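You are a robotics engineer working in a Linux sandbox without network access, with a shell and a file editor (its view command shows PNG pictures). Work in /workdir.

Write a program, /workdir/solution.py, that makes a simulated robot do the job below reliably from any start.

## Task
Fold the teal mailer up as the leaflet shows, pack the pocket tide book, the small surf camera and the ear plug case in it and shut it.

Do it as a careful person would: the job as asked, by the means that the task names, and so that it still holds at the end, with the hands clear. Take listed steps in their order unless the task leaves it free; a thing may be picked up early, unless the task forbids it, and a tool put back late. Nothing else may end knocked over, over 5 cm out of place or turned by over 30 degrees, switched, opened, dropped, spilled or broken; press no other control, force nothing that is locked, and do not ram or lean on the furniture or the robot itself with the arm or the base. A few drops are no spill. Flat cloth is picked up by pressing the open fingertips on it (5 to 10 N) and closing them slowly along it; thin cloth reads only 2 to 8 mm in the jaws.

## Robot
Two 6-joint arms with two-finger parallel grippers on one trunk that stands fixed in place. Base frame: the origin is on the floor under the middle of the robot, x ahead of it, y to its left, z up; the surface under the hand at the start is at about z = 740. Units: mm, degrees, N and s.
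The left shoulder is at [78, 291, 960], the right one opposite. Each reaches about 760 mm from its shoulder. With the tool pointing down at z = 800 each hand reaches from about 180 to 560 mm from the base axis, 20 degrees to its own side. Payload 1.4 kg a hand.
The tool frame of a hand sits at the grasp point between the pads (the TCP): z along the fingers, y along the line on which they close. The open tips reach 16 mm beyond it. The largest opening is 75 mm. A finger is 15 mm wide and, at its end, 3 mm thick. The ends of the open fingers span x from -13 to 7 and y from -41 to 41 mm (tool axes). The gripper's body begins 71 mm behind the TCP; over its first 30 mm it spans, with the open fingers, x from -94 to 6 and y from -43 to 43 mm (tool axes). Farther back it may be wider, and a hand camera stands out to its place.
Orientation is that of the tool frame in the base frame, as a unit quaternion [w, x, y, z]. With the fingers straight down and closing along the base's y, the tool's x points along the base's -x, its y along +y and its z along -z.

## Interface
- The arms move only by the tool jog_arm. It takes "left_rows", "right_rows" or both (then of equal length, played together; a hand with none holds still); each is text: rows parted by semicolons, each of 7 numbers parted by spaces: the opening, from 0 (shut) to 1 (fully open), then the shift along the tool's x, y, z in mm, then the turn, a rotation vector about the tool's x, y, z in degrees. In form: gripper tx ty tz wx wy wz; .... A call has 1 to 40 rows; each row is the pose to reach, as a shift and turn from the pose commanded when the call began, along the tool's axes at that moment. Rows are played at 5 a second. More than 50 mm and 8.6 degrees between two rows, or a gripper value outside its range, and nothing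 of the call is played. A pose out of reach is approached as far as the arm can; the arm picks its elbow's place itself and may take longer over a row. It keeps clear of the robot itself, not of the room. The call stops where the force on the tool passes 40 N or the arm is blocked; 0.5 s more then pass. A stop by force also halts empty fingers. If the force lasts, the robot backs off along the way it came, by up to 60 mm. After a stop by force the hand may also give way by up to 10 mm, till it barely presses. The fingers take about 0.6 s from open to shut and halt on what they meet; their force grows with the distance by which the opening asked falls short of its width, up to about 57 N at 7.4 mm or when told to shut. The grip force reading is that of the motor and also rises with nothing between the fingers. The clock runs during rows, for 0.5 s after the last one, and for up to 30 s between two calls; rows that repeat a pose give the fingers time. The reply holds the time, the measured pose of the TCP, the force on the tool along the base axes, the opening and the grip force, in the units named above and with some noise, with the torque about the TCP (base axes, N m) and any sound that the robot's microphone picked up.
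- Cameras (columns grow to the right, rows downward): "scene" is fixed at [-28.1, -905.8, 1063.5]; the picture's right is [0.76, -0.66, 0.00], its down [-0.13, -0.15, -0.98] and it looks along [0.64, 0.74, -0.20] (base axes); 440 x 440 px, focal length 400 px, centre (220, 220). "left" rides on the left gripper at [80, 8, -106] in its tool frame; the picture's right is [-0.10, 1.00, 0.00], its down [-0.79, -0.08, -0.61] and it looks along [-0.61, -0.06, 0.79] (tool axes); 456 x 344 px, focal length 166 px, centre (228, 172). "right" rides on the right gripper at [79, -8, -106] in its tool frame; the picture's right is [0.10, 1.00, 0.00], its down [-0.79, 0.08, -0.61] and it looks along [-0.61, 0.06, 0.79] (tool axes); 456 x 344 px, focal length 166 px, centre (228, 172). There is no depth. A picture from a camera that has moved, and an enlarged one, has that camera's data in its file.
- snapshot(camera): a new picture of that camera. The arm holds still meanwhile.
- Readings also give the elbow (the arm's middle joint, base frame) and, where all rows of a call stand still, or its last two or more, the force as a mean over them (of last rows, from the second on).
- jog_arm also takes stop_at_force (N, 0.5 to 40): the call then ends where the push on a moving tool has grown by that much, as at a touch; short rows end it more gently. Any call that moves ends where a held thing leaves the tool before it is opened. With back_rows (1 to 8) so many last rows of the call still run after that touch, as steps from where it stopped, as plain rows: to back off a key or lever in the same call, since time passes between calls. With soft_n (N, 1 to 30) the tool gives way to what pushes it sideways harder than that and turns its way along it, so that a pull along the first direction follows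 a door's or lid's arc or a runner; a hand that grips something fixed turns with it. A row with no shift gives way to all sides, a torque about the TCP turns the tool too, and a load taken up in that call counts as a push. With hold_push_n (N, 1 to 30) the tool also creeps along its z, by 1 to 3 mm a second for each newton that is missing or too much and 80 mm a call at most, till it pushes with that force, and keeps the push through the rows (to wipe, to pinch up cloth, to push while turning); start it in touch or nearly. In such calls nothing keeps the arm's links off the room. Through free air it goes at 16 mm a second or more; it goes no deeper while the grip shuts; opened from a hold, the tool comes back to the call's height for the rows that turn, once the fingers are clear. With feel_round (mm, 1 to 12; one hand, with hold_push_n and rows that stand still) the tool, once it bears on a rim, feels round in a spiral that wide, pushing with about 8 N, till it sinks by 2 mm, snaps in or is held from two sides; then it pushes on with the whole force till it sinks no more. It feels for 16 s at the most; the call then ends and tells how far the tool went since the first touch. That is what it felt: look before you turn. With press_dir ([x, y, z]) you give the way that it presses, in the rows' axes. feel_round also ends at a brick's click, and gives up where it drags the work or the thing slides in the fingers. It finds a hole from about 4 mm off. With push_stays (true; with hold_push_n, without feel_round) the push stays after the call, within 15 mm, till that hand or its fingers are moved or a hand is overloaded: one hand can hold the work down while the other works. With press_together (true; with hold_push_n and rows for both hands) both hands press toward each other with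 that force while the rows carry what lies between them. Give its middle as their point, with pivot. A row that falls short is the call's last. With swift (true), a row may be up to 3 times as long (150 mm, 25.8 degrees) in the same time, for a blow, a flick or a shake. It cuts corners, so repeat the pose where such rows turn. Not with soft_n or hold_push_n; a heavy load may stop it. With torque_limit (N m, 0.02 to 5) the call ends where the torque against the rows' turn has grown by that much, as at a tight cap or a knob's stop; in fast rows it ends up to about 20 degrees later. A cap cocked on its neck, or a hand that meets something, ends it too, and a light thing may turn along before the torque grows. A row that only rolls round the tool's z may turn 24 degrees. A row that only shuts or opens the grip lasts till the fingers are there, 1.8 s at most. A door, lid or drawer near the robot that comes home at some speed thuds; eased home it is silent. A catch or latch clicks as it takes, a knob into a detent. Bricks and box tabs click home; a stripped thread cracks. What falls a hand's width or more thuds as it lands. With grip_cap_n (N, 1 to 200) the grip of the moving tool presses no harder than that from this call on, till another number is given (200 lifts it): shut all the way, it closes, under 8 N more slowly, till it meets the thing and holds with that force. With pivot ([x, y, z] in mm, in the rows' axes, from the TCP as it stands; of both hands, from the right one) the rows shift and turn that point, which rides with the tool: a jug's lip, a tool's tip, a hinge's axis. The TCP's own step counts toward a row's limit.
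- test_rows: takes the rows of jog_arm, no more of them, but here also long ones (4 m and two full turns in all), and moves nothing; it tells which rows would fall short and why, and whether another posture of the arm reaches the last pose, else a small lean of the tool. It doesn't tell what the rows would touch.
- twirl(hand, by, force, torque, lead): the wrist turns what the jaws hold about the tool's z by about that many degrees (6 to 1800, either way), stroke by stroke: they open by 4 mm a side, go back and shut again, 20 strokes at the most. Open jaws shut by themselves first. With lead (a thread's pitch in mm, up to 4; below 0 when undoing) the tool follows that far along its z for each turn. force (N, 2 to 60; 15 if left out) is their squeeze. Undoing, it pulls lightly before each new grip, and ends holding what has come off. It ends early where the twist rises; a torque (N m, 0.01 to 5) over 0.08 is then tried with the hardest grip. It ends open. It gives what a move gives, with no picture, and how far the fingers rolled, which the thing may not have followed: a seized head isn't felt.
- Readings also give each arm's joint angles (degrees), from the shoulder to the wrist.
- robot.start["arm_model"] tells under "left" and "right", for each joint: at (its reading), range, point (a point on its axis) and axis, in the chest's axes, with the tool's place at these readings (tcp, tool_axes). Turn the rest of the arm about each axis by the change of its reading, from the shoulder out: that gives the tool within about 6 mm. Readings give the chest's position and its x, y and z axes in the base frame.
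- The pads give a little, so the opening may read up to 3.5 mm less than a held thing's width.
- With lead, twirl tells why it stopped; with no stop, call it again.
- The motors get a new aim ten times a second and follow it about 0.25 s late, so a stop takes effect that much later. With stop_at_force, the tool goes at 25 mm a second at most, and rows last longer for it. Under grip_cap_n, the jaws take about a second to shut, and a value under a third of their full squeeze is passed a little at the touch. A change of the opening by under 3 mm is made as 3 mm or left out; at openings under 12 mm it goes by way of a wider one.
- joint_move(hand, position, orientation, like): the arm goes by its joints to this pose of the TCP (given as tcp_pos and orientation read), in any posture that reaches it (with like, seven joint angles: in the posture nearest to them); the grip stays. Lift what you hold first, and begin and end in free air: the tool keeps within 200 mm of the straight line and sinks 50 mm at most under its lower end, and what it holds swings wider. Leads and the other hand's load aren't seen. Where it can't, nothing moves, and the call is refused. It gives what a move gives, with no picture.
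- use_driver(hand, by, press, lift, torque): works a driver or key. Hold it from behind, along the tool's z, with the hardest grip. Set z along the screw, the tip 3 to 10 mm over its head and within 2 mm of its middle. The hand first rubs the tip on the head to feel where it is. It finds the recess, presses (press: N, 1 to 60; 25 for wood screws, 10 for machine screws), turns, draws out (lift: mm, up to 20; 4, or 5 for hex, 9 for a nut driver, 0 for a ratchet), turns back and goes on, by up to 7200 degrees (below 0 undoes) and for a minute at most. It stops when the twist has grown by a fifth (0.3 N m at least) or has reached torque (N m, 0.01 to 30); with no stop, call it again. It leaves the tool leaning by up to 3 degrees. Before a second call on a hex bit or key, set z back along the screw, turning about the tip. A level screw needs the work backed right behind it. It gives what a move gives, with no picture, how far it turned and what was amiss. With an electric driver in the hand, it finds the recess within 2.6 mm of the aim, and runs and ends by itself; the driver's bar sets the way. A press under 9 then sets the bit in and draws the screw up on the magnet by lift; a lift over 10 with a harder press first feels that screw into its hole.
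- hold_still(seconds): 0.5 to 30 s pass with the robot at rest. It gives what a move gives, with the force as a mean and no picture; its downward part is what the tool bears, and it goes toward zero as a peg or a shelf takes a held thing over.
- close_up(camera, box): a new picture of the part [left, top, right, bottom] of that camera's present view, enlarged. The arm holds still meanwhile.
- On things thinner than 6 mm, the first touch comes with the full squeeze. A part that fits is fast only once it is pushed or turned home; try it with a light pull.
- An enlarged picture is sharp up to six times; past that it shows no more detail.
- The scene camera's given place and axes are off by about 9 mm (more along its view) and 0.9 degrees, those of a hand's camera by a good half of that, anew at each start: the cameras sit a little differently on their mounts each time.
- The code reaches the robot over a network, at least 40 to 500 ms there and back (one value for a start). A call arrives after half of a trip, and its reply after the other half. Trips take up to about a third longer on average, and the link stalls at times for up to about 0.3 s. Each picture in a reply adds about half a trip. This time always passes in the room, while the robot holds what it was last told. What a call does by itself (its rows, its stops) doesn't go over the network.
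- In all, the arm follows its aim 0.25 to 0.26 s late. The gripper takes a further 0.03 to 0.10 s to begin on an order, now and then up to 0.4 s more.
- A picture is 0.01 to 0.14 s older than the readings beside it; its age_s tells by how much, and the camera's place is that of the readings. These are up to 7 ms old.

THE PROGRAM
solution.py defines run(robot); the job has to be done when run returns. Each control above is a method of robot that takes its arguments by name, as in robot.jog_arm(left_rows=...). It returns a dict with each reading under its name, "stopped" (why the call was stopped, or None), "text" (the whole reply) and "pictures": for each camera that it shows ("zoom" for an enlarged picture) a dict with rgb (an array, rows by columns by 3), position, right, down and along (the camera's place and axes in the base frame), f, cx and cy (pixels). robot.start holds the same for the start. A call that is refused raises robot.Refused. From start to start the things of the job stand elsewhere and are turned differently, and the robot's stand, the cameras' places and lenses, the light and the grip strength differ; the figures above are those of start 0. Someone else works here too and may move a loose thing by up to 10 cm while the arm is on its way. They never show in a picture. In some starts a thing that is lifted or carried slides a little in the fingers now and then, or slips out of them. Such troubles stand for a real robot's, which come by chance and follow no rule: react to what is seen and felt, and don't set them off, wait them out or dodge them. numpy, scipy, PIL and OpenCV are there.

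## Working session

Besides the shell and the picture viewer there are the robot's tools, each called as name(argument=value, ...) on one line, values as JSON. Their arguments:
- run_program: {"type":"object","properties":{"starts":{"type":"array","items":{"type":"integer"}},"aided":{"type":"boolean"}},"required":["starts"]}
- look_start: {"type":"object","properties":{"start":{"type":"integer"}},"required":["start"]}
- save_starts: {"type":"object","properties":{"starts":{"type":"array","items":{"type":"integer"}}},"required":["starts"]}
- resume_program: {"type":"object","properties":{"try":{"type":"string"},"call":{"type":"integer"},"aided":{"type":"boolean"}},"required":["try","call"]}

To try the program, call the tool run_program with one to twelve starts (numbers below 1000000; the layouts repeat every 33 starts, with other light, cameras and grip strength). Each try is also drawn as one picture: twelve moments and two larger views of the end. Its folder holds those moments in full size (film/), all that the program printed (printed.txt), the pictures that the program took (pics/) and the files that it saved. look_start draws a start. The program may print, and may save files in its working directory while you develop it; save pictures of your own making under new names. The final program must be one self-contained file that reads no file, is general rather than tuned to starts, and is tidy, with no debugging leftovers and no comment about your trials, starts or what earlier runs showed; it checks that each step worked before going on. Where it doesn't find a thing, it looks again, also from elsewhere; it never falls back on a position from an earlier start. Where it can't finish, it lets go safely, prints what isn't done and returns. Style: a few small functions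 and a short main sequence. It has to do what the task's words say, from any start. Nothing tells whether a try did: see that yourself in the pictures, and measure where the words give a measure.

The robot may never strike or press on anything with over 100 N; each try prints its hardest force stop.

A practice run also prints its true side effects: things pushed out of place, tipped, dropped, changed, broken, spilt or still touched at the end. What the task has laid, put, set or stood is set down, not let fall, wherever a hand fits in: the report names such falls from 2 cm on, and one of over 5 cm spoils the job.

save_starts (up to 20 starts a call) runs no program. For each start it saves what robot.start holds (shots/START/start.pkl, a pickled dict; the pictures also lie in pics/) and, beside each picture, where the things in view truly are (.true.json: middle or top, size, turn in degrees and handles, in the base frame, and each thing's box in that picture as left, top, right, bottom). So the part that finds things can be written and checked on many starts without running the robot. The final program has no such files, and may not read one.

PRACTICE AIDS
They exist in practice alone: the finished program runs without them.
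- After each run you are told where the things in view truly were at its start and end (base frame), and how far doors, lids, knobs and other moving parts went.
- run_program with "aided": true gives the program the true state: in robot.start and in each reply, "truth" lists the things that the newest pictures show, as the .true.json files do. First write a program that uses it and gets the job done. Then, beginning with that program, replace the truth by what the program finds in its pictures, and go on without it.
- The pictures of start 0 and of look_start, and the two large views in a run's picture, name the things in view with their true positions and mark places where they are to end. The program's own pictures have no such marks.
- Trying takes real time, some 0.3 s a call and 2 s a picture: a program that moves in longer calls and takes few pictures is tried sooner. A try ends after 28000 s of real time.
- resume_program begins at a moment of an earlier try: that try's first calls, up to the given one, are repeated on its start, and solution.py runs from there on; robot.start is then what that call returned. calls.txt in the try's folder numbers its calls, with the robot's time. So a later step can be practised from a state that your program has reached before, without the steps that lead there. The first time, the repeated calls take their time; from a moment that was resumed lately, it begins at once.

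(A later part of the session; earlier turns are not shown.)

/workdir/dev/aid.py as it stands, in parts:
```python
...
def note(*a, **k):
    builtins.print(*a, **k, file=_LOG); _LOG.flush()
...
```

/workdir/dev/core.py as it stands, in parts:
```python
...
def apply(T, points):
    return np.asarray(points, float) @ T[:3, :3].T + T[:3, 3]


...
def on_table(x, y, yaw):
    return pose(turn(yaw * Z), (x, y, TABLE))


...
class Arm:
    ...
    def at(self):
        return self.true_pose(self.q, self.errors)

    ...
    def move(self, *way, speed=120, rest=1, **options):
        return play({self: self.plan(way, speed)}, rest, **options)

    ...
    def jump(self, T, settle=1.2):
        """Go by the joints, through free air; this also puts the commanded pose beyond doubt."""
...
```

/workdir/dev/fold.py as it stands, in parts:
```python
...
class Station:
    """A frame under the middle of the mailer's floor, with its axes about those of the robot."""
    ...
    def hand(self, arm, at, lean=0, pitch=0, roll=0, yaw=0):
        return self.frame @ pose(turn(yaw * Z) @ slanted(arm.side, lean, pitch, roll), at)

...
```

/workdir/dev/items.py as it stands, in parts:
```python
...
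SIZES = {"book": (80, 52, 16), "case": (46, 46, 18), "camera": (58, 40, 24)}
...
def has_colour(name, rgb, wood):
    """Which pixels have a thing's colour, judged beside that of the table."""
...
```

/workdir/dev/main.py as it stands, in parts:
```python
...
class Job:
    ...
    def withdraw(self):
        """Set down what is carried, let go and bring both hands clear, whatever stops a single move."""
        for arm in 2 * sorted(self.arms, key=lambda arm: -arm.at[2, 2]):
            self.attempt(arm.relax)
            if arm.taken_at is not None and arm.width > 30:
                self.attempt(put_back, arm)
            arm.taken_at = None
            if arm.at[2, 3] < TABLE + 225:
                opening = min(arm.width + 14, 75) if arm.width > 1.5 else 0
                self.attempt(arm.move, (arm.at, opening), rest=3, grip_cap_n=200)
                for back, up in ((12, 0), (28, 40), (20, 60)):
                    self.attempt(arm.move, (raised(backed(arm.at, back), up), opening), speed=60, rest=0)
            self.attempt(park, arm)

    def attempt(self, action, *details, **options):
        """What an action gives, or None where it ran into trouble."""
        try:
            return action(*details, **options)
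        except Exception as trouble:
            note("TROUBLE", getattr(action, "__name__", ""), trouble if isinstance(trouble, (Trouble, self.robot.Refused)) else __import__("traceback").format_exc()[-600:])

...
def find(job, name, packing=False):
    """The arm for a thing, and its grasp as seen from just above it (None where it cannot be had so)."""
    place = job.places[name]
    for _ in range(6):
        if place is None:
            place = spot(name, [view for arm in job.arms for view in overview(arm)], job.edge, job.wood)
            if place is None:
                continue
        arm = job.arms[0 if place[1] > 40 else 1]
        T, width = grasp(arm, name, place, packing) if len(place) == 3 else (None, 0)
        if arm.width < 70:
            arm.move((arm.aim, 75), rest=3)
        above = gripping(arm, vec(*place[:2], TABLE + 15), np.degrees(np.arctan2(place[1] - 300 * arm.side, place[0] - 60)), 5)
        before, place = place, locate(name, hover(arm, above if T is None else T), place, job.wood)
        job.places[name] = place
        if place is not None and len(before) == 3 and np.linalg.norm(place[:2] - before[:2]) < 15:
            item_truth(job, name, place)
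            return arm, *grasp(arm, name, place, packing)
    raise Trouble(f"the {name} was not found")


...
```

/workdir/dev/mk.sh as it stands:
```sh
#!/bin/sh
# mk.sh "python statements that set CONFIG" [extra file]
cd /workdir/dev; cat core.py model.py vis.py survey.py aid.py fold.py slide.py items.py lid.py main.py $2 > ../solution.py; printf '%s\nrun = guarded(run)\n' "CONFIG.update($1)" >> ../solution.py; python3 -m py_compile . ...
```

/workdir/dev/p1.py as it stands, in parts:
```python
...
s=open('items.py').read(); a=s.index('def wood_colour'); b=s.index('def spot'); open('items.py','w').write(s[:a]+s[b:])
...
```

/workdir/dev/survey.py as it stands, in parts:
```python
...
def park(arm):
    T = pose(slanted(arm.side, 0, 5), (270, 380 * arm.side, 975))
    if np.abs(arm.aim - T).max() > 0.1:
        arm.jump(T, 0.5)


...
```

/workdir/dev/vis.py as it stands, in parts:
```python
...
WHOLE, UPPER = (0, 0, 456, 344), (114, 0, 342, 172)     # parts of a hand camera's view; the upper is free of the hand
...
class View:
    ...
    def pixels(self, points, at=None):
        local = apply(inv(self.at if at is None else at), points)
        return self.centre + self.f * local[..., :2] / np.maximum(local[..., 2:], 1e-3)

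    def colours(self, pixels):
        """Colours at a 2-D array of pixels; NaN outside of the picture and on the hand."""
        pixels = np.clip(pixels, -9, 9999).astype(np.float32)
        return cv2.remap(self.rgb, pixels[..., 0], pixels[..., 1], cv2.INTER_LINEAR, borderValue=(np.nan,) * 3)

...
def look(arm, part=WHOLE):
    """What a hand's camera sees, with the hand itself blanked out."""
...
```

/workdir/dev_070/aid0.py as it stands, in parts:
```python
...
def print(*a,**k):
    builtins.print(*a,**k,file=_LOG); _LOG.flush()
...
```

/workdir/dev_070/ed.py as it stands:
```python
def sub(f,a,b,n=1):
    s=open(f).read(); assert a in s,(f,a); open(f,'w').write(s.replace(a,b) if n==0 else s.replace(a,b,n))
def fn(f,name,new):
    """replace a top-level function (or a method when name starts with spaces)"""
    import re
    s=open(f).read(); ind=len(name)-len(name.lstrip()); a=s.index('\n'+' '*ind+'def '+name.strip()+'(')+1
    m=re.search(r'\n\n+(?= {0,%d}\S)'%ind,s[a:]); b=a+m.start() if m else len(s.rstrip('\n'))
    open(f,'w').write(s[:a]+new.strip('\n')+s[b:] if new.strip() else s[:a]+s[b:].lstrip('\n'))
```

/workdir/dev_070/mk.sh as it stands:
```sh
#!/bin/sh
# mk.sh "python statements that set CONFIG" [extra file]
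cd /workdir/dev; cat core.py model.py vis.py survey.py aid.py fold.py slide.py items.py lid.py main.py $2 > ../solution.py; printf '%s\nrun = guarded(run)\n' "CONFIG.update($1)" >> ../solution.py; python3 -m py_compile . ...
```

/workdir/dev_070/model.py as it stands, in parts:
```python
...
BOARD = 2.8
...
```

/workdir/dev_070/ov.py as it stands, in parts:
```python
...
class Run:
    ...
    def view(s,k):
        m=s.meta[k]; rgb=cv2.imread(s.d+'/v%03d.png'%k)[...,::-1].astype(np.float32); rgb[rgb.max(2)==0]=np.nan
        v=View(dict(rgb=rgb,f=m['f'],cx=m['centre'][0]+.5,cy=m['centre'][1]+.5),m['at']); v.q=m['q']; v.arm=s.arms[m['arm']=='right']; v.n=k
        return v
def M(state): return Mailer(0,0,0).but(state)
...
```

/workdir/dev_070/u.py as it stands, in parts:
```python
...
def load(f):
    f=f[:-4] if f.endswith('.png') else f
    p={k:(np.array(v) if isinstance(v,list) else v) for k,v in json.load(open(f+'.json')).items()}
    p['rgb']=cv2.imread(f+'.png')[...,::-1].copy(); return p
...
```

```bash
cd /workdir/dev; cat aid.py; cat ov.py sm.py ed.py
```

```text
import builtins, pickle
np.set_printoptions(precision=1, suppress=True, linewidth=200)
_LOG = open('log.txt', 'w')
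_LAST = {'calls': 0}
def note(*a, **k):
    builtins.print(*a, **k, file=_LOG); _LOG.flush()
def truth(r):
    t = r.get('truth', [])
    t = t['things'] if isinstance(t, dict) else t
    _LAST.setdefault('things', {}).update({x['name']: x for x in t})
    return {x['name'].replace('teal mailer ', '').replace('teal ', ''): x for x in t}
NAMES = {'front wall': 'front', 'back wall': 'back', 'lid': 'lid', 'tuck flap': 'tuck'}
for _w, _s in (('right', 1), ('left', -1)):
    for _a, _b in (('front ear', 'front ear'), ('back ear', 'back ear'), ('lid wing', 'wing'), ('outer wall', 'outer'), ('wall top', 'top'), ('inner wall', 'inner')):
        NAMES[_w + ' ' + _a] = (_b, _s)
def short(n): return n[:2] if isinstance(n, str) else ('R' if n[1] > 0 else 'L') + ''.join(w[0] for w in n[0].split())
def true_state(r):
    T = truth(r); s = _LAST.setdefault('state', {}); s.update({NAMES[n]: t['now'] for n, t in T.items() if n in NAMES})
    if 'mailer' in T: s.update(x=T['mailer']['centre'][0], y=T['mailer']['centre'][1], yaw=T['mailer']['yaw'])
    return s
def watch(reply, arms):
    _LAST['reply'] = reply; _LAST['t'] = reply['time_s']
    if not _LAST.get('on'): return
    s = _LAST.get('dot', '') + 't%.0f' % reply['time_s']
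    for a in arms:
        s += ' %s%s e%s F%s w%.0f' % (a.name[0], a.at[:3, 3].round(1), (a.at - a.aim)[:3, 3].round(1), np.round(reply[a.name + '_wrist_force']), a.width) + ('(%.1f g%.0f)' % (a.width, reply[a.name + '_gripper_force']) if 4 < a.width < 12 else '')
    if len(arms) == 1 and np.linalg.norm(arms[0].other.force) > 5: s += ' H%s' % np.round(reply[arms[0].other.name + '_wrist_force'])
    T = truth(reply)
    if 'mailer' in T:
        m = T['mailer']; now = vec(*m['centre'][:2], m['yaw'], m['tilt'])
        if np.abs(now - _LAST.get('m', 0)).max() > 1.5: _LAST['m'] = now; s += ' M(%.0f %.0f %.0f t%d)' % tuple(now)
    seen = _LAST.setdefault('seen', {})
    for n in NAMES:
        if n in T and abs(T[n]['now'] - seen.get(n, 0)) > 1.5:
            seen[n] = T[n]['now']; s += ' %s%.0f' % (short(NAMES[n]), seen[n])
    for l in reply['text'].split('\n'):
        if not l.startswith(('left_', 'right_', 'time', 'chest', 'truth', 'stops so far')) and 'joints allow' not in l and l.strip(): s += ' |' + l[:400]
    note(s)
def refresh(robot):
    r = _LAST['reply'] = robot.snapshot(camera='scene'); _LAST['on'] = True
    return r
def save_state(arms, mailer):
    pickle.dump(([(a.errors, a.lens) for a in arms], mailer.state), open('state.pkl', 'wb'))

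def boot(robot, path):
    arms = both_arms(robot)
    cal, state = pickle.load(open(path, 'rb'))[:2]
    for a, (e, l) in zip(arms, cal):
        a.errors, a.lens = e, l; a.aim = a.at
    _LAST['on'] = True
    return arms, Mailer(0, 0, 0).but(state)


def gauge(robot, mailer):
    t = true_state(refresh(robot))
    return mailer.frame @ inv(on_table(t['x'], t['y'], t['yaw']))
def aided(G, robot=None):
    t = true_state(refresh(robot) if robot else _LAST['reply'])
    M = G @ on_table(t['x'], t['y'], t['yaw'])
    return Mailer(0, 0, 0).but({**t, 'x': M[0, 3], 'y': M[1, 3], 'yaw': yaw_of(M)})
def boot18(robot):
    arms, m0 = boot(robot, '/workdir/runs/014_start18/state.pkl')
    G = m0.frame @ inv(on_table(433, 79, 175))
    return arms, G, aided(G, robot)
ITEM_NAMES = {'book': 'pocket tide book', 'camera': 'small surf camera', 'case': 'ear plug case'}
def true_item(G, robot, name):
    truth(refresh(robot)); t = _LAST['things'][ITEM_NAMES[name]]
    M = G @ on_table(*t['centre'][:2], t['yaw'])
    return vec(M[0, 3], M[1, 3], yaw_of(M))


def guarded(f):
    def run(robot):
        try: f(robot)
        except Exception as e:
            import traceback
            note(traceback.format_exc()[-700:]); builtins.print('ERR', repr(e)[:200])
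        pickle.dump(list(_LAST.get('things', {}).values()), open('things.pkl', 'wb'))
    return run


def quiet(f, *a, **k):
    before = dict(_LAST.get('seen', {})); note('.>', f.__name__); _LAST['dot'] = '.'
    try: return f(*a, **k)
    finally:
        _LAST['dot'] = ''
        note(f.__name__, 't%.0f' % _LAST['reply']['time_s'], _LAST.get('m'), ' '.join('%s%.0f' % (short(NAMES[n]), v) for n, v in _LAST.get('seen', {}).items() if abs(v - before.get(n, 0)) > 1.5))
def aim_camera(arm, eye, target, up=Z):
    along = unit(target - eye); right = unit(np.cross(along, up)) ; right = -right
    return pose(np.array([right, np.cross(along, right), along]).T, eye) @ inv(arm.lens)
def zoom(arm, point, half=40):
    v = look(arm); u = v.pixels(point)
    arm.robot.close_up(camera=arm.name, box=[int(u[0] - half), int(u[1] - half * .75), int(u[0] + half), int(u[1] + half * .75)])
def angles(robot, *names, tag='', cams=('scene',)):
    s = {}
    for cam in cams:
        T = truth(robot.snapshot(camera=cam)); s.update({short(NAMES[n]): T[n]['now'] for n in NAMES if n in T})
    note(tag, ' '.join('%s%.1f' % (n, v) for n, v in s.items() if n in names))



CONFIG = dict(truth=False, resume=None, until=None)
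_VIEWS = []
def keep(view, reply):
    _LAST['reply'] = reply; true_state(reply)
    view.n = len(_VIEWS); cv2.imwrite('v%03d.png' % view.n, (np.nan_to_num(view.rgb)[..., ::-1].clip(1, 255) * ~np.isnan(view.rgb)).astype(np.uint8))
    _VIEWS.append(dict(at=view.at, f=view.f, centre=view.centre, arm=view.arm.name, q=view.q))
def true_mailer():
    t = _LAST['state']; M = _LAST['G'] @ on_table(t['x'], t['y'], t['yaw'])
    return Mailer(0, 0, 0).but({**t, 'x': M[0, 3], 'y': M[1, 3], 'yaw': yaw_of(M)})
def record(**k):
    _LAST.setdefault('records', []).append(k); pickle.dump((_VIEWS, _LAST['records']), open('data.pkl', 'wb'))
def surveyed(job):
    t = _LAST.get('state')
    if t and 'x' in t: _LAST['G'] = job.mailer.frame @ inv(on_table(t['x'], t['y'], t['yaw']))
    _LAST['on'] = True; _LAST['dot'] = '.'
    note('edge', job.edge, 'wood', job.wood, 'spots', *[None if p is None else p - (apply(_LAST['G'], _LAST['things'][ITEM_NAMES[n]]['centre'])[:2] if 'G' in _LAST and ITEM_NAMES[n] in _LAST['things'] else 0) for n, p in job.places.items()])
def compare(job, views, fit):
    guess, creases = job.mailer.but(job.coming), list(job.coming)
    t = true_mailer() if 'G' in _LAST else None
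    record(kind='mailer', views=[v.n for v in views], told=[v.arm.camera(v.q) for v in views], guess=guess.state, before=job.mailer.state, coming=job.coming, creases=creases, fit=fit.state, true=t and t.state)
    if t is None:
        note(' see (%.0f %.0f %.0f)' % (fit['x'], fit['y'], fit['yaw']), *['%s%.0f' % (short(n), fit[n]) for n in creases]); return fit
    note(' see (%.0f %.0f %.0f) err(%.0f %.0f %.0f)' % (t['x'], t['y'], t['yaw'], fit['x'] - t['x'], fit['y'] - t['y'], wrap(fit['yaw'] - t['yaw'])), *['%s%.0f/%.0f' % (short(n), t[n], fit[n]) for n in creases])
    return t if CONFIG['truth'] else fit
def item_truth(job, name, place):
    t = _LAST['things'].get(ITEM_NAMES[name])
    if not t or 'G' not in _LAST: return
    p = apply(_LAST['G'], t['centre']); yaw = t['yaw'] + yaw_of(_LAST['G'])
    if place is None: return note('  in box', apply(inv(Station(true_mailer()).frame), p), t['yaw'], t['tilt'])
    record(kind='item', name=name, views=[len(_VIEWS) - 1], true=vec(*p[:2], yaw), fit=place, wood=job.wood)
    note('  err', place[:2] - p[:2], '%.0f' % (wrap(2 * (place[2] - yaw)) / 2))
def staged(job, steps):
    """skips to a saved stage on resume, saves the state before each stage, ends early"""
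    start = 0
    if CONFIG['resume']:
        d, start = CONFIG['resume']; st = pickle.load(open('/workdir/runs/%s/stage%02d.pkl' % (d, start), 'rb'))
        start += int(d[:3]) < 81 and start > 5
        for a, c in zip(job.arms, st['cal']): a.errors, a.lens, a.stated = c; a.aim = a.at
        job.mailer, job.edge, job.wood, job.places = Mailer(0, 0, 0).but(st['mailer']), st['edge'], st['wood'], st['places']
        _LAST.update(st['last']); _LAST['reply'] = job.robot.start
    for k, step in enumerate(steps):
        if k < start: continue
        if CONFIG['until'] and step[0].startswith(CONFIG['until']): return
        if k:
            pickle.dump(dict(cal=[(a.errors, a.lens, a.stated) for a in job.arms], mailer=job.mailer.state, edge=job.edge, wood=job.wood, places=job.places,
                             last={n: v for n, v in _LAST.items() if n not in ('reply', 'records')}), open('stage%02d.pkl' % k, 'wb'))
            note('.stage', k, _LAST['reply'].get('time_s', _LAST['t'] + 0.35))
        yield step
"""offline views from a run"""
from off import *
import off, pickle, json, glob, os
def keep(*a): pass
off.keep=keep
def rundir(n): return sorted(glob.glob('/workdir/runs/%03d_*'%int(n)))[0] if str(n).isdigit() else '/workdir/runs/'+n
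class Run:
    def __init__(s,n):
        s.d=rundir(n); s.meta,s.records=pickle.load(open(s.d+'/data.pkl','rb'))
        s.arms=fake()
        if os.path.exists(s.d+'/stage01.pkl'):
            st=pickle.load(open(s.d+'/stage01.pkl','rb')); s.st=st
            for a,c in zip(s.arms,st['cal']): a.errors,a.lens=np.r_[c[0],0,0,0][:18],c[1]
    def view(s,k):
        m=s.meta[k]; rgb=cv2.imread(s.d+'/v%03d.png'%k)[...,::-1].astype(np.float32); rgb[rgb.max(2)==0]=np.nan
        v=View(dict(rgb=rgb,f=m['f'],cx=m['centre'][0]+.5,cy=m['centre'][1]+.5),m['at']); v.q=m['q']; v.arm=s.arms[m['arm']=='right']; v.n=k
        return v
def M(state): return Mailer(0,0,0).but(state)
def overlay(v,m,span=3,k=2):
    im=cv2.resize(np.nan_to_num(v.rgb,nan=255).astype(np.uint8),None,fx=k,fy=k); f,p,_,ev=trace(v,m,span)
    for q in v.pixels(rim(m,f)): cv2.circle(im,tuple(np.round((np.clip(q,-9,9999)+.5)*k).astype(int).tolist()),0,(255,255,255))
    for q,w in zip(p,ev):
        if abs(w)>.2: cv2.circle(im,tuple(np.round((q+.5)*k).astype(int).tolist()),1,(255,255,0) if w>0 else (255,0,0))
    return im
def tile(ims,cols,path='/workdir/v/a.png',w=None):
    if w: ims=[cv2.resize(i,(w,i.shape[0]*w//i.shape[1]),interpolation=cv2.INTER_AREA) for i in ims]
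    h=max(i.shape[0] for i in ims); W=max(i.shape[1] for i in ims)
    ims=[np.pad(i,((0,h-i.shape[0]),(0,W-i.shape[1]),(0,0))) for i in ims]; ims+=[0*ims[0]]*(-len(ims)%cols)
    cv2.imwrite(path,np.vstack([np.hstack(ims[i:i+cols]) for i in range(0,len(ims),cols)])[...,::-1])
"""sm.py first [last]: what went wrong in these runs"""
import sys,re,glob
a=int(sys.argv[1]); b=int(sys.argv[2]) if len(sys.argv)>2 else 999
for d in sorted(glob.glob('/workdir/runs/*')):
    n=int(d.split('/')[-1][:3])
    if not a<=n<=b: continue
    try: L=[l.rstrip() for l in open(d+'/log.txt') if not l.startswith('.')]
    except OSError: continue
    out=[];touch=[];last='';box=[];see='';ok='';prev=''
    for l in L:
        l=re.sub(r'\s+',' ',re.sub(r'\.\d*(?=[\] ]|$)','',l) if not l.startswith('  touch') else l).replace('[ ','[').replace(' ]',']').strip()
        if l.startswith('touch'):
            if l.split()[2] in ('-3.0','-5.0'): touch.append((l.split()[1][0],float(l.split()[3])))
        elif l.startswith('see'):
            see=l; m=re.search(r'err\((\S+) (\S+) (\S+)\)',l)
            bad=[p for p in re.findall(r'([A-Za-z]+)(-?\d+)/(-?\d+)',l) if abs(int(p[1])-int(p[2]))>7 and not (p[0][1:]=='o' and int(p[1])==0)]
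            if m and (max(abs(int(m[1])),abs(int(m[2])))>5 or bad): out.append('  ?'+l+' after '+ok[:25])
        elif l.startswith('err'):
            v=list(map(int,re.findall(r'-?\d+',l)))
            if max(map(abs,v[:2]))>9: out.append('  ?item '+l+' after '+ok[:25])
        elif l.startswith('in box'): box.append(l[7:])
        elif l.startswith('OK'): ok=l[3:]
        elif l.startswith('AGAIN'): (out.append('  '+l+' | '+see) if not prev.startswith('TROUBLE') else 0)
        elif l.startswith(('TROUBLE','NOTE')): out.append('  '+l.replace(', approached as far as the arm can','').replace('the force on the tool passed its limit at','')[:135])
        elif l.startswith('edge'): last=l
        elif 'Error' in l: out.append('  '+l[:150])
        prev=l
    tz=' '.join('%s%.0f..%.0f'%(s,min(v),max(v)) for s in 'lr' for v in [[z for a_,z in touch if a_==s]] if v)
    print(d.split('/')[-1],'->',ok,'|',tz,'|',' ; '.join(box)); print(*out,sep='\n') if out else None
def sub(f,a,b,n=1):
    s=open(f).read(); assert a in s,(f,a); open(f,'w').write(s.replace(a,b) if n==0 else s.replace(a,b,n))
def fn(f,name,new):
    """replace a top-level function (or a method when name starts with spaces)"""
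    import re
    s=open(f).read(); ind=len(name)-len(name.lstrip()); a=s.index('\n'+' '*ind+'def '+name.strip()+'(')+1
    m=re.search(r'\n\n+(?= {0,%d}\S)'%ind,s[a:]); b=a+m.start() if m else len(s.rstrip('\n'))
    open(f,'w').write(s[:a]+new.strip('\n')+s[b:] if new.strip() else s[:a]+s[b:].lstrip('\n'))
```

```bash
cd /workdir/dev; python3 - <<'E'
from ed import *
sub('main.py','''        arm = job.arms[0 if place[1] > 40 else 1]
''','''        arm = job.arms[0 if place[1] > 40 else 1]
        park(arm.other)
''')
sub('main.py','''        for arm in 2 * sorted(self.arms, key=lambda arm: -arm.at[2, 2]):
            self.attempt(arm.relax)
            if arm.taken_at is not None and arm.width > 30:
                self.attempt(put_back, arm)
''','''        for arm in 2 * sorted(self.arms, key=lambda arm: (arm.taken_at is not None, -arm.at[2, 2])):
            self.attempt(arm.relax)
            for _ in range(4):
                if arm.taken_at is not None and arm.width > 30:
                    self.attempt(put_back, arm)
''')
E
./mk.sh 'resume=("092_start52",17),until="folding the tuck"'; python3 - <<'E'
import cv2,numpy as np
ims=[cv2.imread('/workdir/runs/%s.png'%p) for p in ('092_start33/v090','092_start38/v086','092_start49/v077','092_start52/v071')]
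cv2.imwrite('/workdir/v/a.png',np.vstack([np.hstack(ims[:2]),np.hstack(ims[2:])]))
E
```

```text
(no output)
```

View /workdir/v/a.png

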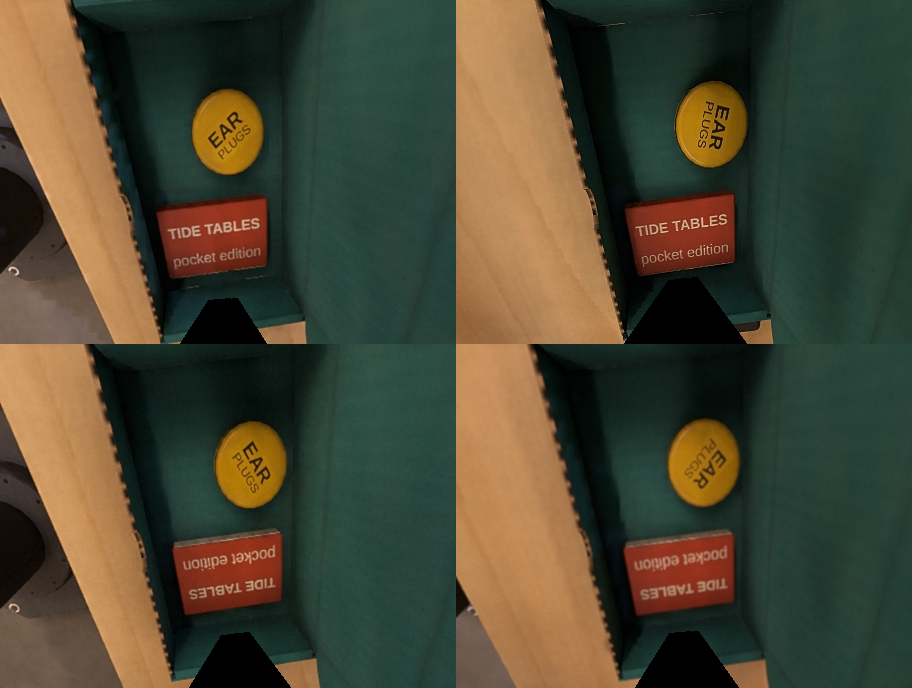

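resume_program(try="092_start52", call=656, aided=true)

```text
start 52: the program ran to its end; ended at 1329 s after 61 calls; force stops 0; side effects: none; picture: runs/103_start52/film.png
truly, at the start (base frame, mm): teal mailer middle [509.0, -10.0, 741.0], turned 52.0 degrees; pocket tide book middle [493.0, 333.0, 748.0], turned 130.0 degrees; teal mailer inside top [506.0, -7.0, 743.0], turned 52.0 degrees; small surf camera middle [524.0, -267.0, 752.0], turned -146.0 degrees; ear plug case middle [368.0, 343.0, 749.0], turned -94.0 degrees; teal mailer tuck flap middle [313.0, 145.0, 741.0], turned to -0.0 degrees (shut 90.0, open 0.0); teal mailer right lid wing middle [440.0, 176.0, 741.0], turned to 0.0 degrees (shut 90.0, open 0.0); teal mailer lid middle [376.0, 96.0, 741.0], turned to -0.0 degrees (shut 90.0, open 0.0); teal mailer right back ear middle [512.0, 130.0, 741.0], turned to 0.0 degrees (shut 90.0, open 0.0); teal mailer left lid wing middle [312.0, 15.0, 741.0], turned to 0.0 degrees (shut 90.0, open 0.0); teal mailer back wall middle [442.0, 44.0, 741.0], turned to -0.0 degrees (shut 90.0, open 0.0); teal mailer left back ear middle [374.0, -45.0, 741.0], turned to 0.0 degrees (shut 90.0, open 0.0); teal mailer right outer wall middle [585.0, 87.0, 741.0], turned to -0.0 degrees (shut 90.0, open 0.0); teal mailer right wall top middle [606.0, 114.0, 741.0], turned to 0.0 degrees (shut 90.0, open 0.0); teal mailer left inner wall middle [390.0, -160.0, 741.0], turned to 0.0 degrees (shut 90.0, open 0.0); teal mailer right inner wall middle [628.0, 141.0, 741.0], turned to 0.0 degrees (shut 90.0, open 0.0)
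truly, at the end (base frame, mm): teal mailer middle [442.0, 103.0, 741.0], turned -91.0 degrees; pocket tide book middle [445.0, 65.0, 751.0], turned 179.0 degrees; teal mailer inside top [446.0, 103.0, 743.0], turned -91.0 degrees; small surf camera middle [385.0, -262.0, 752.0], turned -108.0 degrees; ear plug case middle [467.0, 133.0, 752.0], turned -140.0 degrees; teal mailer left wall top middle [444.0, 191.0, 805.0], turned to 83.9 degrees (shut 90.0, open 0.0); teal mailer left lid wing middle [500.0, 204.0, 857.0], turned to 0.6 degrees (shut 90.0, open 0.0); teal mailer left inner wall middle [444.0, 187.0, 774.0], turned to 95.4 degrees (shut 90.0, open 0.0); teal mailer tuck flap middle [500.0, 102.0, 937.0], turned to 0.4 degrees (shut 90.0, open 0.0); teal mailer front wall middle [388.0, 104.0, 773.0], turned to 89.4 degrees (shut 90.0, open 0.0); teal mailer lid middle [498.0, 102.0, 857.0], turned to -0.9 degrees (shut 90.0, open 0.0); teal mailer back wall middle [496.0, 102.0, 773.0], turned to 89.3 degrees (shut 90.0, open 0.0); teal mailer right wall top middle [440.0, 15.0, 805.0], turned to 89.6 degrees (shut 90.0, open 0.0)
truly, parts that move: teal mailer tuck flap turns from 90 (shut) to 0 (open) degrees: -0 at the start, -0 to 0.4 on the way, 0.4 at the end; teal mailer right lid wing turns from 90 (shut) to 0 (open) degrees: 0 at the start, 0 to 0.5 on the way, 0.5 at the end; teal mailer lid turns from 90 (shut) to 0 (open) degrees: -0 at the start, -0.9 to -0 on the way, -0.9 at the end; teal mailer right back ear turns from 90 (shut) to 0 (open) degrees: 0 at the start, 0 to 89.5 on the way, 89.5 at the end; teal mailer left lid wing turns from 90 (shut) to 0 (open) degrees: 0 at the start, 0 to 0.6 on the way, 0.6 at the end; teal mailer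 back wall turns from 90 (shut) to 0 (open) degrees: -0 at the start, -0 to 89.3 on the way, 89.3 at the end; teal mailer left back ear turns from 90 (shut) to 0 (open) degrees: 0 at the start, 0 to 0 on the way, 0 at the end; teal mailer right outer wall turns from 90 (shut) to 0 (open) degrees: -0 at the start, -0 to 89.6 on the way, 89.6 at the end
```

```bash
cd /workdir/dev; cut -c1-210 ../runs/103_start52/log.txt | grep -v '^\.' | tail -20;  cut -c1-200 ../runs/103_start52/log.txt | head -40
```

```text
  located camera [   3.1  370.4 -338.6   90.8]
  err [ 1.7 -0.6] 1
TROUBLE facing stopped in row 5 (right hand): the held thing left the tool; the commanded pose is now the measured one
AGAIN packing the camera
 see (449 95 -92) err(-2 0 0)
  share camera 0.70 0.73 2.18 v3
 see (449 95 -92) err(-3 0 0)
  share camera 0.70 0.73 2.22 v6
  in box [  3.7 -37.9  11. ] 179.0 0
  in box [24.5 30.4 12. ] -140.0 0
  in box [ -50.6 -365.9   12. ] -108.0 0
OK packing the camera t1329
.stage 17 1238.6
.t1241 l[273.3 382.8 974.8] e[ 3.3  2.8 -0.2] F[1. 1. 0.] w0
.t1244 r[ 272.2 -381.8  974.2] e[-0.2  0.2  0.2] F[ 3. -1.  1.] w75
.t1247 r[ 349.5 -344.   819.3] e[ 3.2 -4.   4.4] F[-1.  0.  1.] w75
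  located camera [   3.1  370.4 -338.6   90.8]
  err [ 1.7 -0.6] 1
.t1249 r[ 359.2 -339.3  761.6] e[-5.3 -0.6 -1.3] F[-2. -0.  1.] w75
.t1252 r[ 369.5 -338.9  744.6] e[-1.6 -0.4  0.7] F[-3. -1.  3.] w57
.t1253 r[ 370.3 -339.3  755. ] e[-0.8 -0.7  1.1] F[ 1.  1. -3.] w57
.t1254 r[ 369.4 -339.6  776.4] e[-1.7 -1.   0.4] F[ 0. -0. -3.] w57
.t1256 r[ 384.1 -212.6  777.7] e[0. 0. 0.] F[-0. -0. -0.] w0 |stopped in row 5 (right hand): the held thing left the tool; the commanded pose is now the measured one
TROUBLE facing stopped in row 5 (right hand): the held thing left the tool; the commanded pose is now the measured one
AGAIN packing the camera
.t1258 l[272.8 382.9 974.6] e[-0.1 -0.1 -0. ] F[-0. -0.  0.] w0
.t1260 l[272.5 382.  974.3] e[ 2.5  2.  -0.7] F[1. 0. 1.] w0
.t1262 r[ 384.2 -212.8  777.6] e[ 0.1 -0.2  0. ] F[-0. -1.  0.] w0
.t1263 r[ 383.3 -213.2  776.8] e[-0.9 -0.4 -0.8] F[-3. -1.  1.] w0
.t1264 r[ 381.3 -213.4  788.6] e[1.9 0.2 0.4] F[ 2. -0. -2.] w0
.t1266 r[ 372.6 -213.5  854. ] e[ 0.3  0.8 -1.1] F[ 1. -0. -3.] w0
.t1268 r[ 365.9 -213.3  933.6] e[-0.2  0.7  0.7] F[ 0. -1. -2.] w0
.t1271 r[ 269.7 -380.9  970.1] e[-0.3 -0.9 -4.9] F[ 0.  1. -1.] w0
.t1273 l[272.4 381.9 974.2] e[0.1 0.  0. ] F[ 1. -0.  0.] w0
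.t1275 l[272.  381.4 974.3] e[ 2.   1.4 -0.7] F[1. 0. 1.] w0
.t1276 r[ 269.3 -380.8  970.2] e[-0.5  0.2 -0. ] F[-0. -0.  0.] w0
.t1279 r[ 269.  -380.2  970.8] e[-1.  -0.2 -4.2] F[-1. -0. -1.] w0
.t1282 l[ 390.5  131.4 1010.4] e[-1.1 -0.2  2.4] F[-3.  1. -2.] w0
.t1285 l[273.9 381.6 974.3] e[ 3.9  1.6 -0.7] F[2. 0. 1.] w0
.t1289 r[ 388.9   62.  1014. ] e[-2.7  4.4  6. ] F[-2. -1. -2.] w0
.t1292 r[ 271.2 -382.   974.4] e[ 1.2 -2.  -0.6] F[2. 0. 1.] w0
 see (449 95 -92) err(-2 0 0)
.t1295 l[384.2 116.5 956.3] e[-3.4 -1.3  1.3] F[-3.  3. -1.] w0
.t1298 l[435.5  72.1 888.7] e[-0.5 -1.8 -1.3] F[-3.  2. -0.] w0
.t1301 l[377.4 117.1 955.8] e[-0.3 -1.1  0.8] F[ 3. -3.  1.] w0
.t1304 l[275.4 383.8 974.4] e[ 5.4  3.8 -0.6] F[3. 0. 2.] w0
  share camera 0.70 0.73 2.18 v3
.t1307 l[ 391.8  132.6 1009.7] e[-0.  -0.   1.7] F[-4.  2. -3.] w0
.t1310 l[273.6 382.  974.7] e[ 3.6  2.  -0.3] F[3. 1. 1.] w0
.t1314 r[ 389.8   63.6 1014.5] e[-2.1  5.   6.5] F[-4. -3. -2.] w0
.t1317 r[ 271.3 -381.3  974.2] e[ 1.3 -1.3 -0.8] F[3. 1. 1.] w0
 see (449 95 -92) err(-3 0 0)
```

```bash
cd /workdir/dev; cat > t25.py <<'E'
from ov import *
import sys
for run,k in (('092_start33',90),('092_start38',86),('092_start49',77),('092_start52',71),('103_start52',3)):
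    R=Run(run); v=R.view(k); st=pickle.load(open(R.d+'/stage17.pkl','rb')); S=Station(M(st['mailer']))
    inside = np.stack(np.meshgrid(range(-46, 47, 2), range(-76, 77, 2), [BOARD + 24]), -1)[:, :, 0]
    c=v.colours(v.pixels(apply(S.frame, inside))); dark=has_colour('camera',c,st['wood'])
    g=(c[...,1]-c[...,0])/(c[...,1]+c[...,0]+1e-3)
    print(run,st['wood'],'dark px',dark.sum(),np.percentile(c[dark],(5,50,95),axis=0).round().tolist(),np.percentile(g[dark],(1,5,25,50)).round(2))
    for r in R.records:
        if r['kind']=='item' and r['name']=='camera':
            w=R.view(r['views'][0]); grid=np.stack(np.meshgrid(range(-26,27,2),range(-17,18,2),[24]),-1)[:,:,0]
            c=w.colours(w.pixels(apply(on_table(*r['fit']),grid))).reshape(-1,3); g=(c[...,1]-c[...,0])/(c[...,1]+c[...,0]+1e-3)
            print('   camera',r['views'],np.nanpercentile(c,(5,50,95),axis=0).round().tolist(),np.nanpercentile(g,(25,50,75,95)).round(2))
E
python3 t25.py
```

```text
092_start33 [182.5 130.2  82.1] dark px 1245 [[2.0, 3.0, 2.0], [18.0, 29.0, 24.0], [44.0, 51.0, 45.0]] [-0.6 -0.3  0.2  0.3]
   camera [27] [[28.0, 20.0, 14.0], [41.0, 32.0, 27.0], [162.0, 113.0, 72.0]] [-0.2 -0.1 -0.1 -0.1]
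   camera [38] [[28.0, 20.0, 15.0], [40.0, 32.0, 28.0], [161.0, 113.0, 71.0]] [-0.2 -0.1 -0.1 -0.1]
   camera [87] [[31.0, 24.0, 19.0], [63.0, 48.0, 36.0], [169.0, 121.0, 81.0]] [-0.2 -0.1 -0.1 -0. ]
092_start38 [183.2 132.5  80.6] dark px 1401 [[1.0, 2.0, 1.0], [10.0, 18.0, 13.0], [45.0, 45.0, 38.0]] [-0.6 -0.4  0.2  0.3]
   camera [29] [[17.0, 14.0, 12.0], [50.0, 42.0, 35.0], [142.0, 116.0, 85.0]] [-0.1 -0.1 -0.1 -0. ]
   camera [83] [[27.0, 19.0, 10.0], [48.0, 38.0, 31.0], [151.0, 109.0, 71.0]] [-0.2 -0.1 -0.1 -0. ]
092_start49 [201.2 146.3  91.1] dark px 1396 [[3.0, 7.0, 6.0], [16.0, 28.0, 22.0], [36.0, 51.0, 42.0]] [-0.5 -0.2  0.2  0.3]
   camera [79] [[39.0, 32.0, 29.0], [64.0, 66.0, 74.0], [190.0, 142.0, 113.0]] [-0.1 -0.1 -0.   0. ]
092_start52 [191.  136.7  84.4] dark px 1389 [[2.0, 5.0, 4.0], [16.0, 26.0, 21.0], [49.0, 48.0, 40.0]] [-0.5 -0.3  0.2  0.3]
   camera [29] [[19.0, 16.0, 15.0], [53.0, 43.0, 38.0], [153.0, 118.0, 90.0]] [-0.1 -0.1 -0.1 -0. ]
   camera [72] [[32.0, 24.0, 17.0], [66.0, 50.0, 36.0], [178.0, 128.0, 81.0]] [-0.2 -0.1 -0.1 -0. ]
103_start52 [191.  136.7  84.4] dark px 1268 [[2.0, 6.0, 5.0], [19.0, 29.0, 23.0], [41.0, 50.0, 43.0]] [-0.4 -0.1  0.2  0.3]
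   camera [0] [[24.0, 17.0, 12.0], [48.0, 35.0, 30.0], [147.0, 105.0, 66.0]] [-0.2 -0.1 -0.1 -0. ]
```

```bash
cd /workdir/dev; python3 - <<'E'
from ed import *
fn('items.py','lies_in','''
def lies_in(name, arm, station, wood):
    """Look down into the mailer; tell whether a thing's colour shows there."""
    length, width, height = SIZES[name]
    arm.jump(station.hand(arm, (-60, arm.side * 20, 215), 0, 10, 60), 0.5)
    arm.move((station.hand(arm, (-10, -arm.side * 22, 150), 0, 8, 90), 0), rest=5)
    view = look(arm, UPPER)
    arm.move(station.hand(arm, (-70, arm.side * 20, 215), 0, 10, 60), rest=0)
    park(arm)
    inside = np.stack(np.meshgrid(range(-44, 47, 2), range(-76, 77, 2), [BOARD + height]), -1)[:, :, 0]
    rgb = view.colours(view.pixels(apply(station.frame, inside)))
    mask = has_colour(name, rgb, wood) & (rgb[..., 1] < 1.2 * rgb[..., 0]) & (rgb[..., 0] > 8)
    share = 4 * cv2.morphologyEx(mask.astype(np.uint8), cv2.MORPH_OPEN, np.ones((3, 3))).sum() / (length * width)
    note('  share', name, '%.2f' % share, 'v%d' % view.n)
    return share > 0.25
''')
E
cat > t25.py <<'E'
from ov import *
import sys
for run,k in (('092_start33',90),('092_start38',86),('092_start49',77),('092_start52',71),('103_start52',3)):
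    R=Run(run); v=R.view(k); st=pickle.load(open(R.d+'/stage17.pkl','rb')); S=Station(M(st['mailer'])); out=[]
    for name,(l,w,h) in SIZES.items():
        inside = np.stack(np.meshgrid(range(-44, 47, 2), range(-76, 77, 2), [BOARD + h]), -1)[:, :, 0]
        rgb=v.colours(v.pixels(apply(S.frame, inside))); mask = has_colour(name, rgb, st['wood']) & (rgb[..., 1] < 1.2 * rgb[..., 0]) & (rgb[..., 0] > 8)
        out.append('%.2f'%(4 * cv2.morphologyEx(mask.astype(np.uint8), cv2.MORPH_OPEN, np.ones((3, 3))).sum() / (l * w)))
    print(run,out)
E
python3 t25.py; ./mk.sh 'resume=("092_start52",17),until="folding the tuck"'
```

```text
092_start33 ['0.72', '0.76', '0.00']
092_start38 ['0.74', '0.63', '0.00']
092_start49 ['0.75', '0.76', '0.00']
092_start52 ['0.73', '0.76', '0.00']
103_start52 ['0.73', '0.76', '0.00']
```

resume_program(try="092_start52", call=656, aided=true)

```text
start 52: the program ran to its end; ended at 1297 s after 35 calls; force stops 0; side effects: none; picture: runs/104_start52/film.png
truly, at the start (base frame, mm): teal mailer middle [509.0, -10.0, 741.0], turned 52.0 degrees; pocket tide book middle [493.0, 333.0, 748.0], turned 130.0 degrees; teal mailer inside top [506.0, -7.0, 743.0], turned 52.0 degrees; small surf camera middle [524.0, -267.0, 752.0], turned -146.0 degrees; ear plug case middle [368.0, 343.0, 749.0], turned -94.0 degrees; teal mailer tuck flap middle [313.0, 145.0, 741.0], turned to -0.0 degrees (shut 90.0, open 0.0); teal mailer right lid wing middle [440.0, 176.0, 741.0], turned to 0.0 degrees (shut 90.0, open 0.0); teal mailer lid middle [376.0, 96.0, 741.0], turned to -0.0 degrees (shut 90.0, open 0.0); teal mailer right back ear middle [512.0, 130.0, 741.0], turned to 0.0 degrees (shut 90.0, open 0.0);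 teal mailer left lid wing middle [312.0, 15.0, 741.0], turned to 0.0 degrees (shut 90.0, open 0.0); teal mailer back wall middle [442.0, 44.0, 741.0], turned to -0.0 degrees (shut 90.0, open 0.0); teal mailer left back ear middle [374.0, -45.0, 741.0], turned to 0.0 degrees (shut 90.0, open 0.0); teal mailer right outer wall middle [585.0, 87.0, 741.0], turned to -0.0 degrees (shut 90.0, open 0.0); teal mailer right wall top middle [606.0, 114.0, 741.0], turned to 0.0 degrees (shut 90.0, open 0.0); teal mailer left inner wall middle [390.0, -160.0, 741.0], turned to 0.0 degrees (shut 90.0, open 0.0); teal mailer right inner wall middle [628.0, 141.0, 741.0], turned to 0.0 degrees (shut 90.0, open 0.0)
truly, at the end (base frame, mm): teal mailer middle [442.0, 102.0, 741.0], turned -91.0 degrees; pocket tide book middle [445.0, 64.0, 751.0], turned 179.0 degrees; teal mailer inside top [446.0, 102.0, 743.0], turned -91.0 degrees; small surf camera middle [419.0, 130.0, 755.0], turned -91.0 degrees; ear plug case middle [467.0, 132.0, 752.0], turned -140.0 degrees; teal mailer left wall top middle [444.0, 190.0, 805.0], turned to 83.9 degrees (shut 90.0, open 0.0); teal mailer left lid wing middle [500.0, 204.0, 857.0], turned to 0.6 degrees (shut 90.0, open 0.0); teal mailer left inner wall middle [444.0, 186.0, 774.0], turned to 95.4 degrees (shut 90.0, open 0.0); teal mailer tuck flap middle [500.0, 101.0, 937.0], turned to 0.4 degrees (shut 90.0, open 0.0); teal mailer front wall middle [388.0, 103.0, 773.0], turned to 89.4 degrees (shut 90.0, open 0.0); teal mailer lid middle [498.0, 101.0, 857.0], turned to -0.9 degrees (shut 90.0, open 0.0); teal mailer back wall middle [497.0, 101.0, 773.0], turned to 89.3 degrees (shut 90.0, open 0.0); teal mailer right wall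 top middle [441.0, 15.0, 805.0], turned to 89.6 degrees (shut 90.0, open 0.0)
truly, parts that move: teal mailer tuck flap turns from 90 (shut) to 0 (open) degrees: -0 at the start, -0 to 0.4 on the way, 0.4 at the end; teal mailer right lid wing turns from 90 (shut) to 0 (open) degrees: 0 at the start, 0 to 0.5 on the way, 0.5 at the end; teal mailer lid turns from 90 (shut) to 0 (open) degrees: -0 at the start, -0.9 to -0 on the way, -0.9 at the end; teal mailer right back ear turns from 90 (shut) to 0 (open) degrees: 0 at the start, 0 to 89.5 on the way, 89.5 at the end; teal mailer left lid wing turns from 90 (shut) to 0 (open) degrees: 0 at the start, 0 to 0.6 on the way, 0.6 at the end; teal mailer back wall turns from 90 (shut) to 0 (open) degrees: -0 at the start, -0 to 89.3 on the way, 89.3 at the end; teal mailer left back ear turns from 90 (shut) to 0 (open) degrees: 0 at the start, 0 to 0 on the way, 0 at the end; teal mailer right outer wall turns from 90 (shut) to 0 (open) degrees: -0 at the start, -0 to 89.6 on the way, 89.6 at the end
```

```bash
cd /workdir/dev; cut -c1-210 ../runs/104_start52/log.txt | grep -v '^\.' | tail -20
```

```text
  located camera [   3.1  370.1 -338.8   90.6]
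  err [ 1.5 -0.8] 1
 see (449 94 -92) err(-3 0 0)
  share camera 0.66 v3
  in box [  3.7 -37.9  11. ] 179.0 0
  in box [24.5 30.4 12. ] -140.0 0
  in box [-23.5  27.6  15. ] -91.0 0
OK packing the camera t1296
```

```bash
cd /workdir/dev; grep -n "stroke" ../runs/092_start43/log.txt | head; n=$(grep -n "stroke" ../runs/092_start43/log.txt | head -1 | cut -d: -f1); sed -n "$((n-2)),$((n+34))p" ../runs/092_start43/log.txt | cut -c1-260
```

```text
64:stroke [457.7 122.  -83.7] [429. 111.  -0.]
102:stroke [ 398.6  174.1 -138. ] [429. 111. -88.]
119:stroke [ 421.9  106.6 -102.3] [429. 111.   0.]
137:stroke [412.7 104.6 -26.4] [424.   65.6  -4.4]
154:stroke [385.   72.6  -1.5] [424.   65.6   0. ]
.t221 r[ 271.8 -381.8  974.8] e[ 1.8 -1.8 -0.2] F[ 3. -0.  1.] w75
 see (456 123 -84) err(2 -1 -0)
stroke [457.7 122.  -83.7] [429. 111.  -0.]
.t225 l[508.9 276.6 791.6] e[-1.  -1.1  5.1] F[-4.  0.  1.] w75
.t226 l[508.  277.9 752.4] e[-1.9  0.2  0.9] F[ 5. -0.  2.] w0
.t228 l[507.8 277.8 746.8] e[-2.2  0.1  5.3] F[-4.  0.  8.] w0
  touch left -3.0 6.8
.t232 r[405.7 -30.1 791.1] e[0.3 3.5 4.6] F[-4. -2.  0.] w75
.t234 r[402.6 -32.  750.8] e[-2.8  1.7 -0.7] F[1. 1. 1.] w0
.t236 r[400.  -33.7 743.2] e[-5.4 -0.1  1.7] F[-3. -2.  6.] w0
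  touch right -3.0 3.2
.t244 l[296.8 231.  747.2] e[0. 0. 0.] F[-1.  0. -0.] w0 r[491.1 -22.6 745.8] e[0. 0. 0.] F[ 2.  2. -0.] w0 M(399 116 -27 t0) |stopped in row 38 (right hand): the force on the tool passed its limit at 40 N (the readings are from after the stop); the commanded 
TROUBLE bring_blank stopped in row 38 (right hand): the force on the tool passed its limit at 40 N (the readings are from after the stop); the commanded pose is now the measured one
AGAIN placing the blank
.t246 r[490.9 -22.7 745.7] e[-0.2 -0.  -0.2] F[3. 2. 1.] w0
.t248 r[490.8 -22.2 745.9] e[-0.1  0.4  0.3] F[3. 2. 0.] w0
.t249 r[484.1 -26.4 751. ] e[-3.8 -3.6 -6.5] F[10.  5. -1.] w0
.t251 r[473.9 -27.4 813.8] e[-3.5  0.1 -4.4] F[-3. -1. -2.] w0
.t253 r[467.4 -27.7 891.2] e[-1.9  0.2 -2.1] F[-9. -7. -4.] w0
.t256 r[ 269.1 -381.   975.4] e[-0.9 -1.   0.4] F[ 3. -0.  1.] w0
.t258 l[297.  230.1 746.8] e[-0.  -0.5 -0.3] F[-1. -0.  0.] w0
.t260 l[297.9 227.5 745.9] e[ 0.9 -2.6 -0.8] F[2. 1. 0.] w0 M(400 113 -28 t0)
.t261 l[301.9 221.9 755.7] e[ 3.5 -4.7 -2.2] F[-0.  0. -2.] w0
.t263 l[305.8 215.5 822.9] e[ 3.3 -4.7 -0.7] F[ 2.  0. -2.] w0
.t265 l[307.2 211.4 902. ] e[ 1.4 -3.6 -1. ] F[ 2. -2. -2.] w0
.t268 l[270.1 381.1 970.5] e[ 0.1  1.1 -4.5] F[-0.  0. -2.] w0
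.t269 r[ 269.  -381.4  974.9] e[ 0.2 -0.4 -0.3] F[0. 0. 0.] w0
.t272 r[ 269.9 -381.   974.6] e[-0.1 -1.  -0.4] F[ 1. -0.  1.] w0
.t274 l[270.6 381.2 970.7] e[0.4 0.1 0. ] F[0. 1. 1.] w0
.t276 l[270.5 380.4 971.4] e[ 0.5  0.4 -3.6] F[ 1. -1. -0.] w0
.t279 l[ 403.5  160.1 1009.7] e[0.8 1.1 1.7] F[-3.  1. -3.] w0
.t282 l[273.1 380.5 975.4] e[3.1 0.5 0.4] F[2. 0. 1.] w0
.t286 r[ 399.8   88.4 1014. ] e[-2.8  3.4  6. ] F[-2. -4. -1.] w0
.t290 r[ 272.4 -382.1  974.4] e[ 2.4 -2.1 -0.6] F[2. 0. 1.] w0
 see (401 103 -29) err(-4 82 -113)
.t293 l[ 340.   224.2 1007.3] e[-2.1  2.3 -0.7] F[-2.  2. -2.] w0
.t296 l[275.6 380.5 975.1] e[5.6 0.5 0.1] F[2. 1. 2.] w0
```

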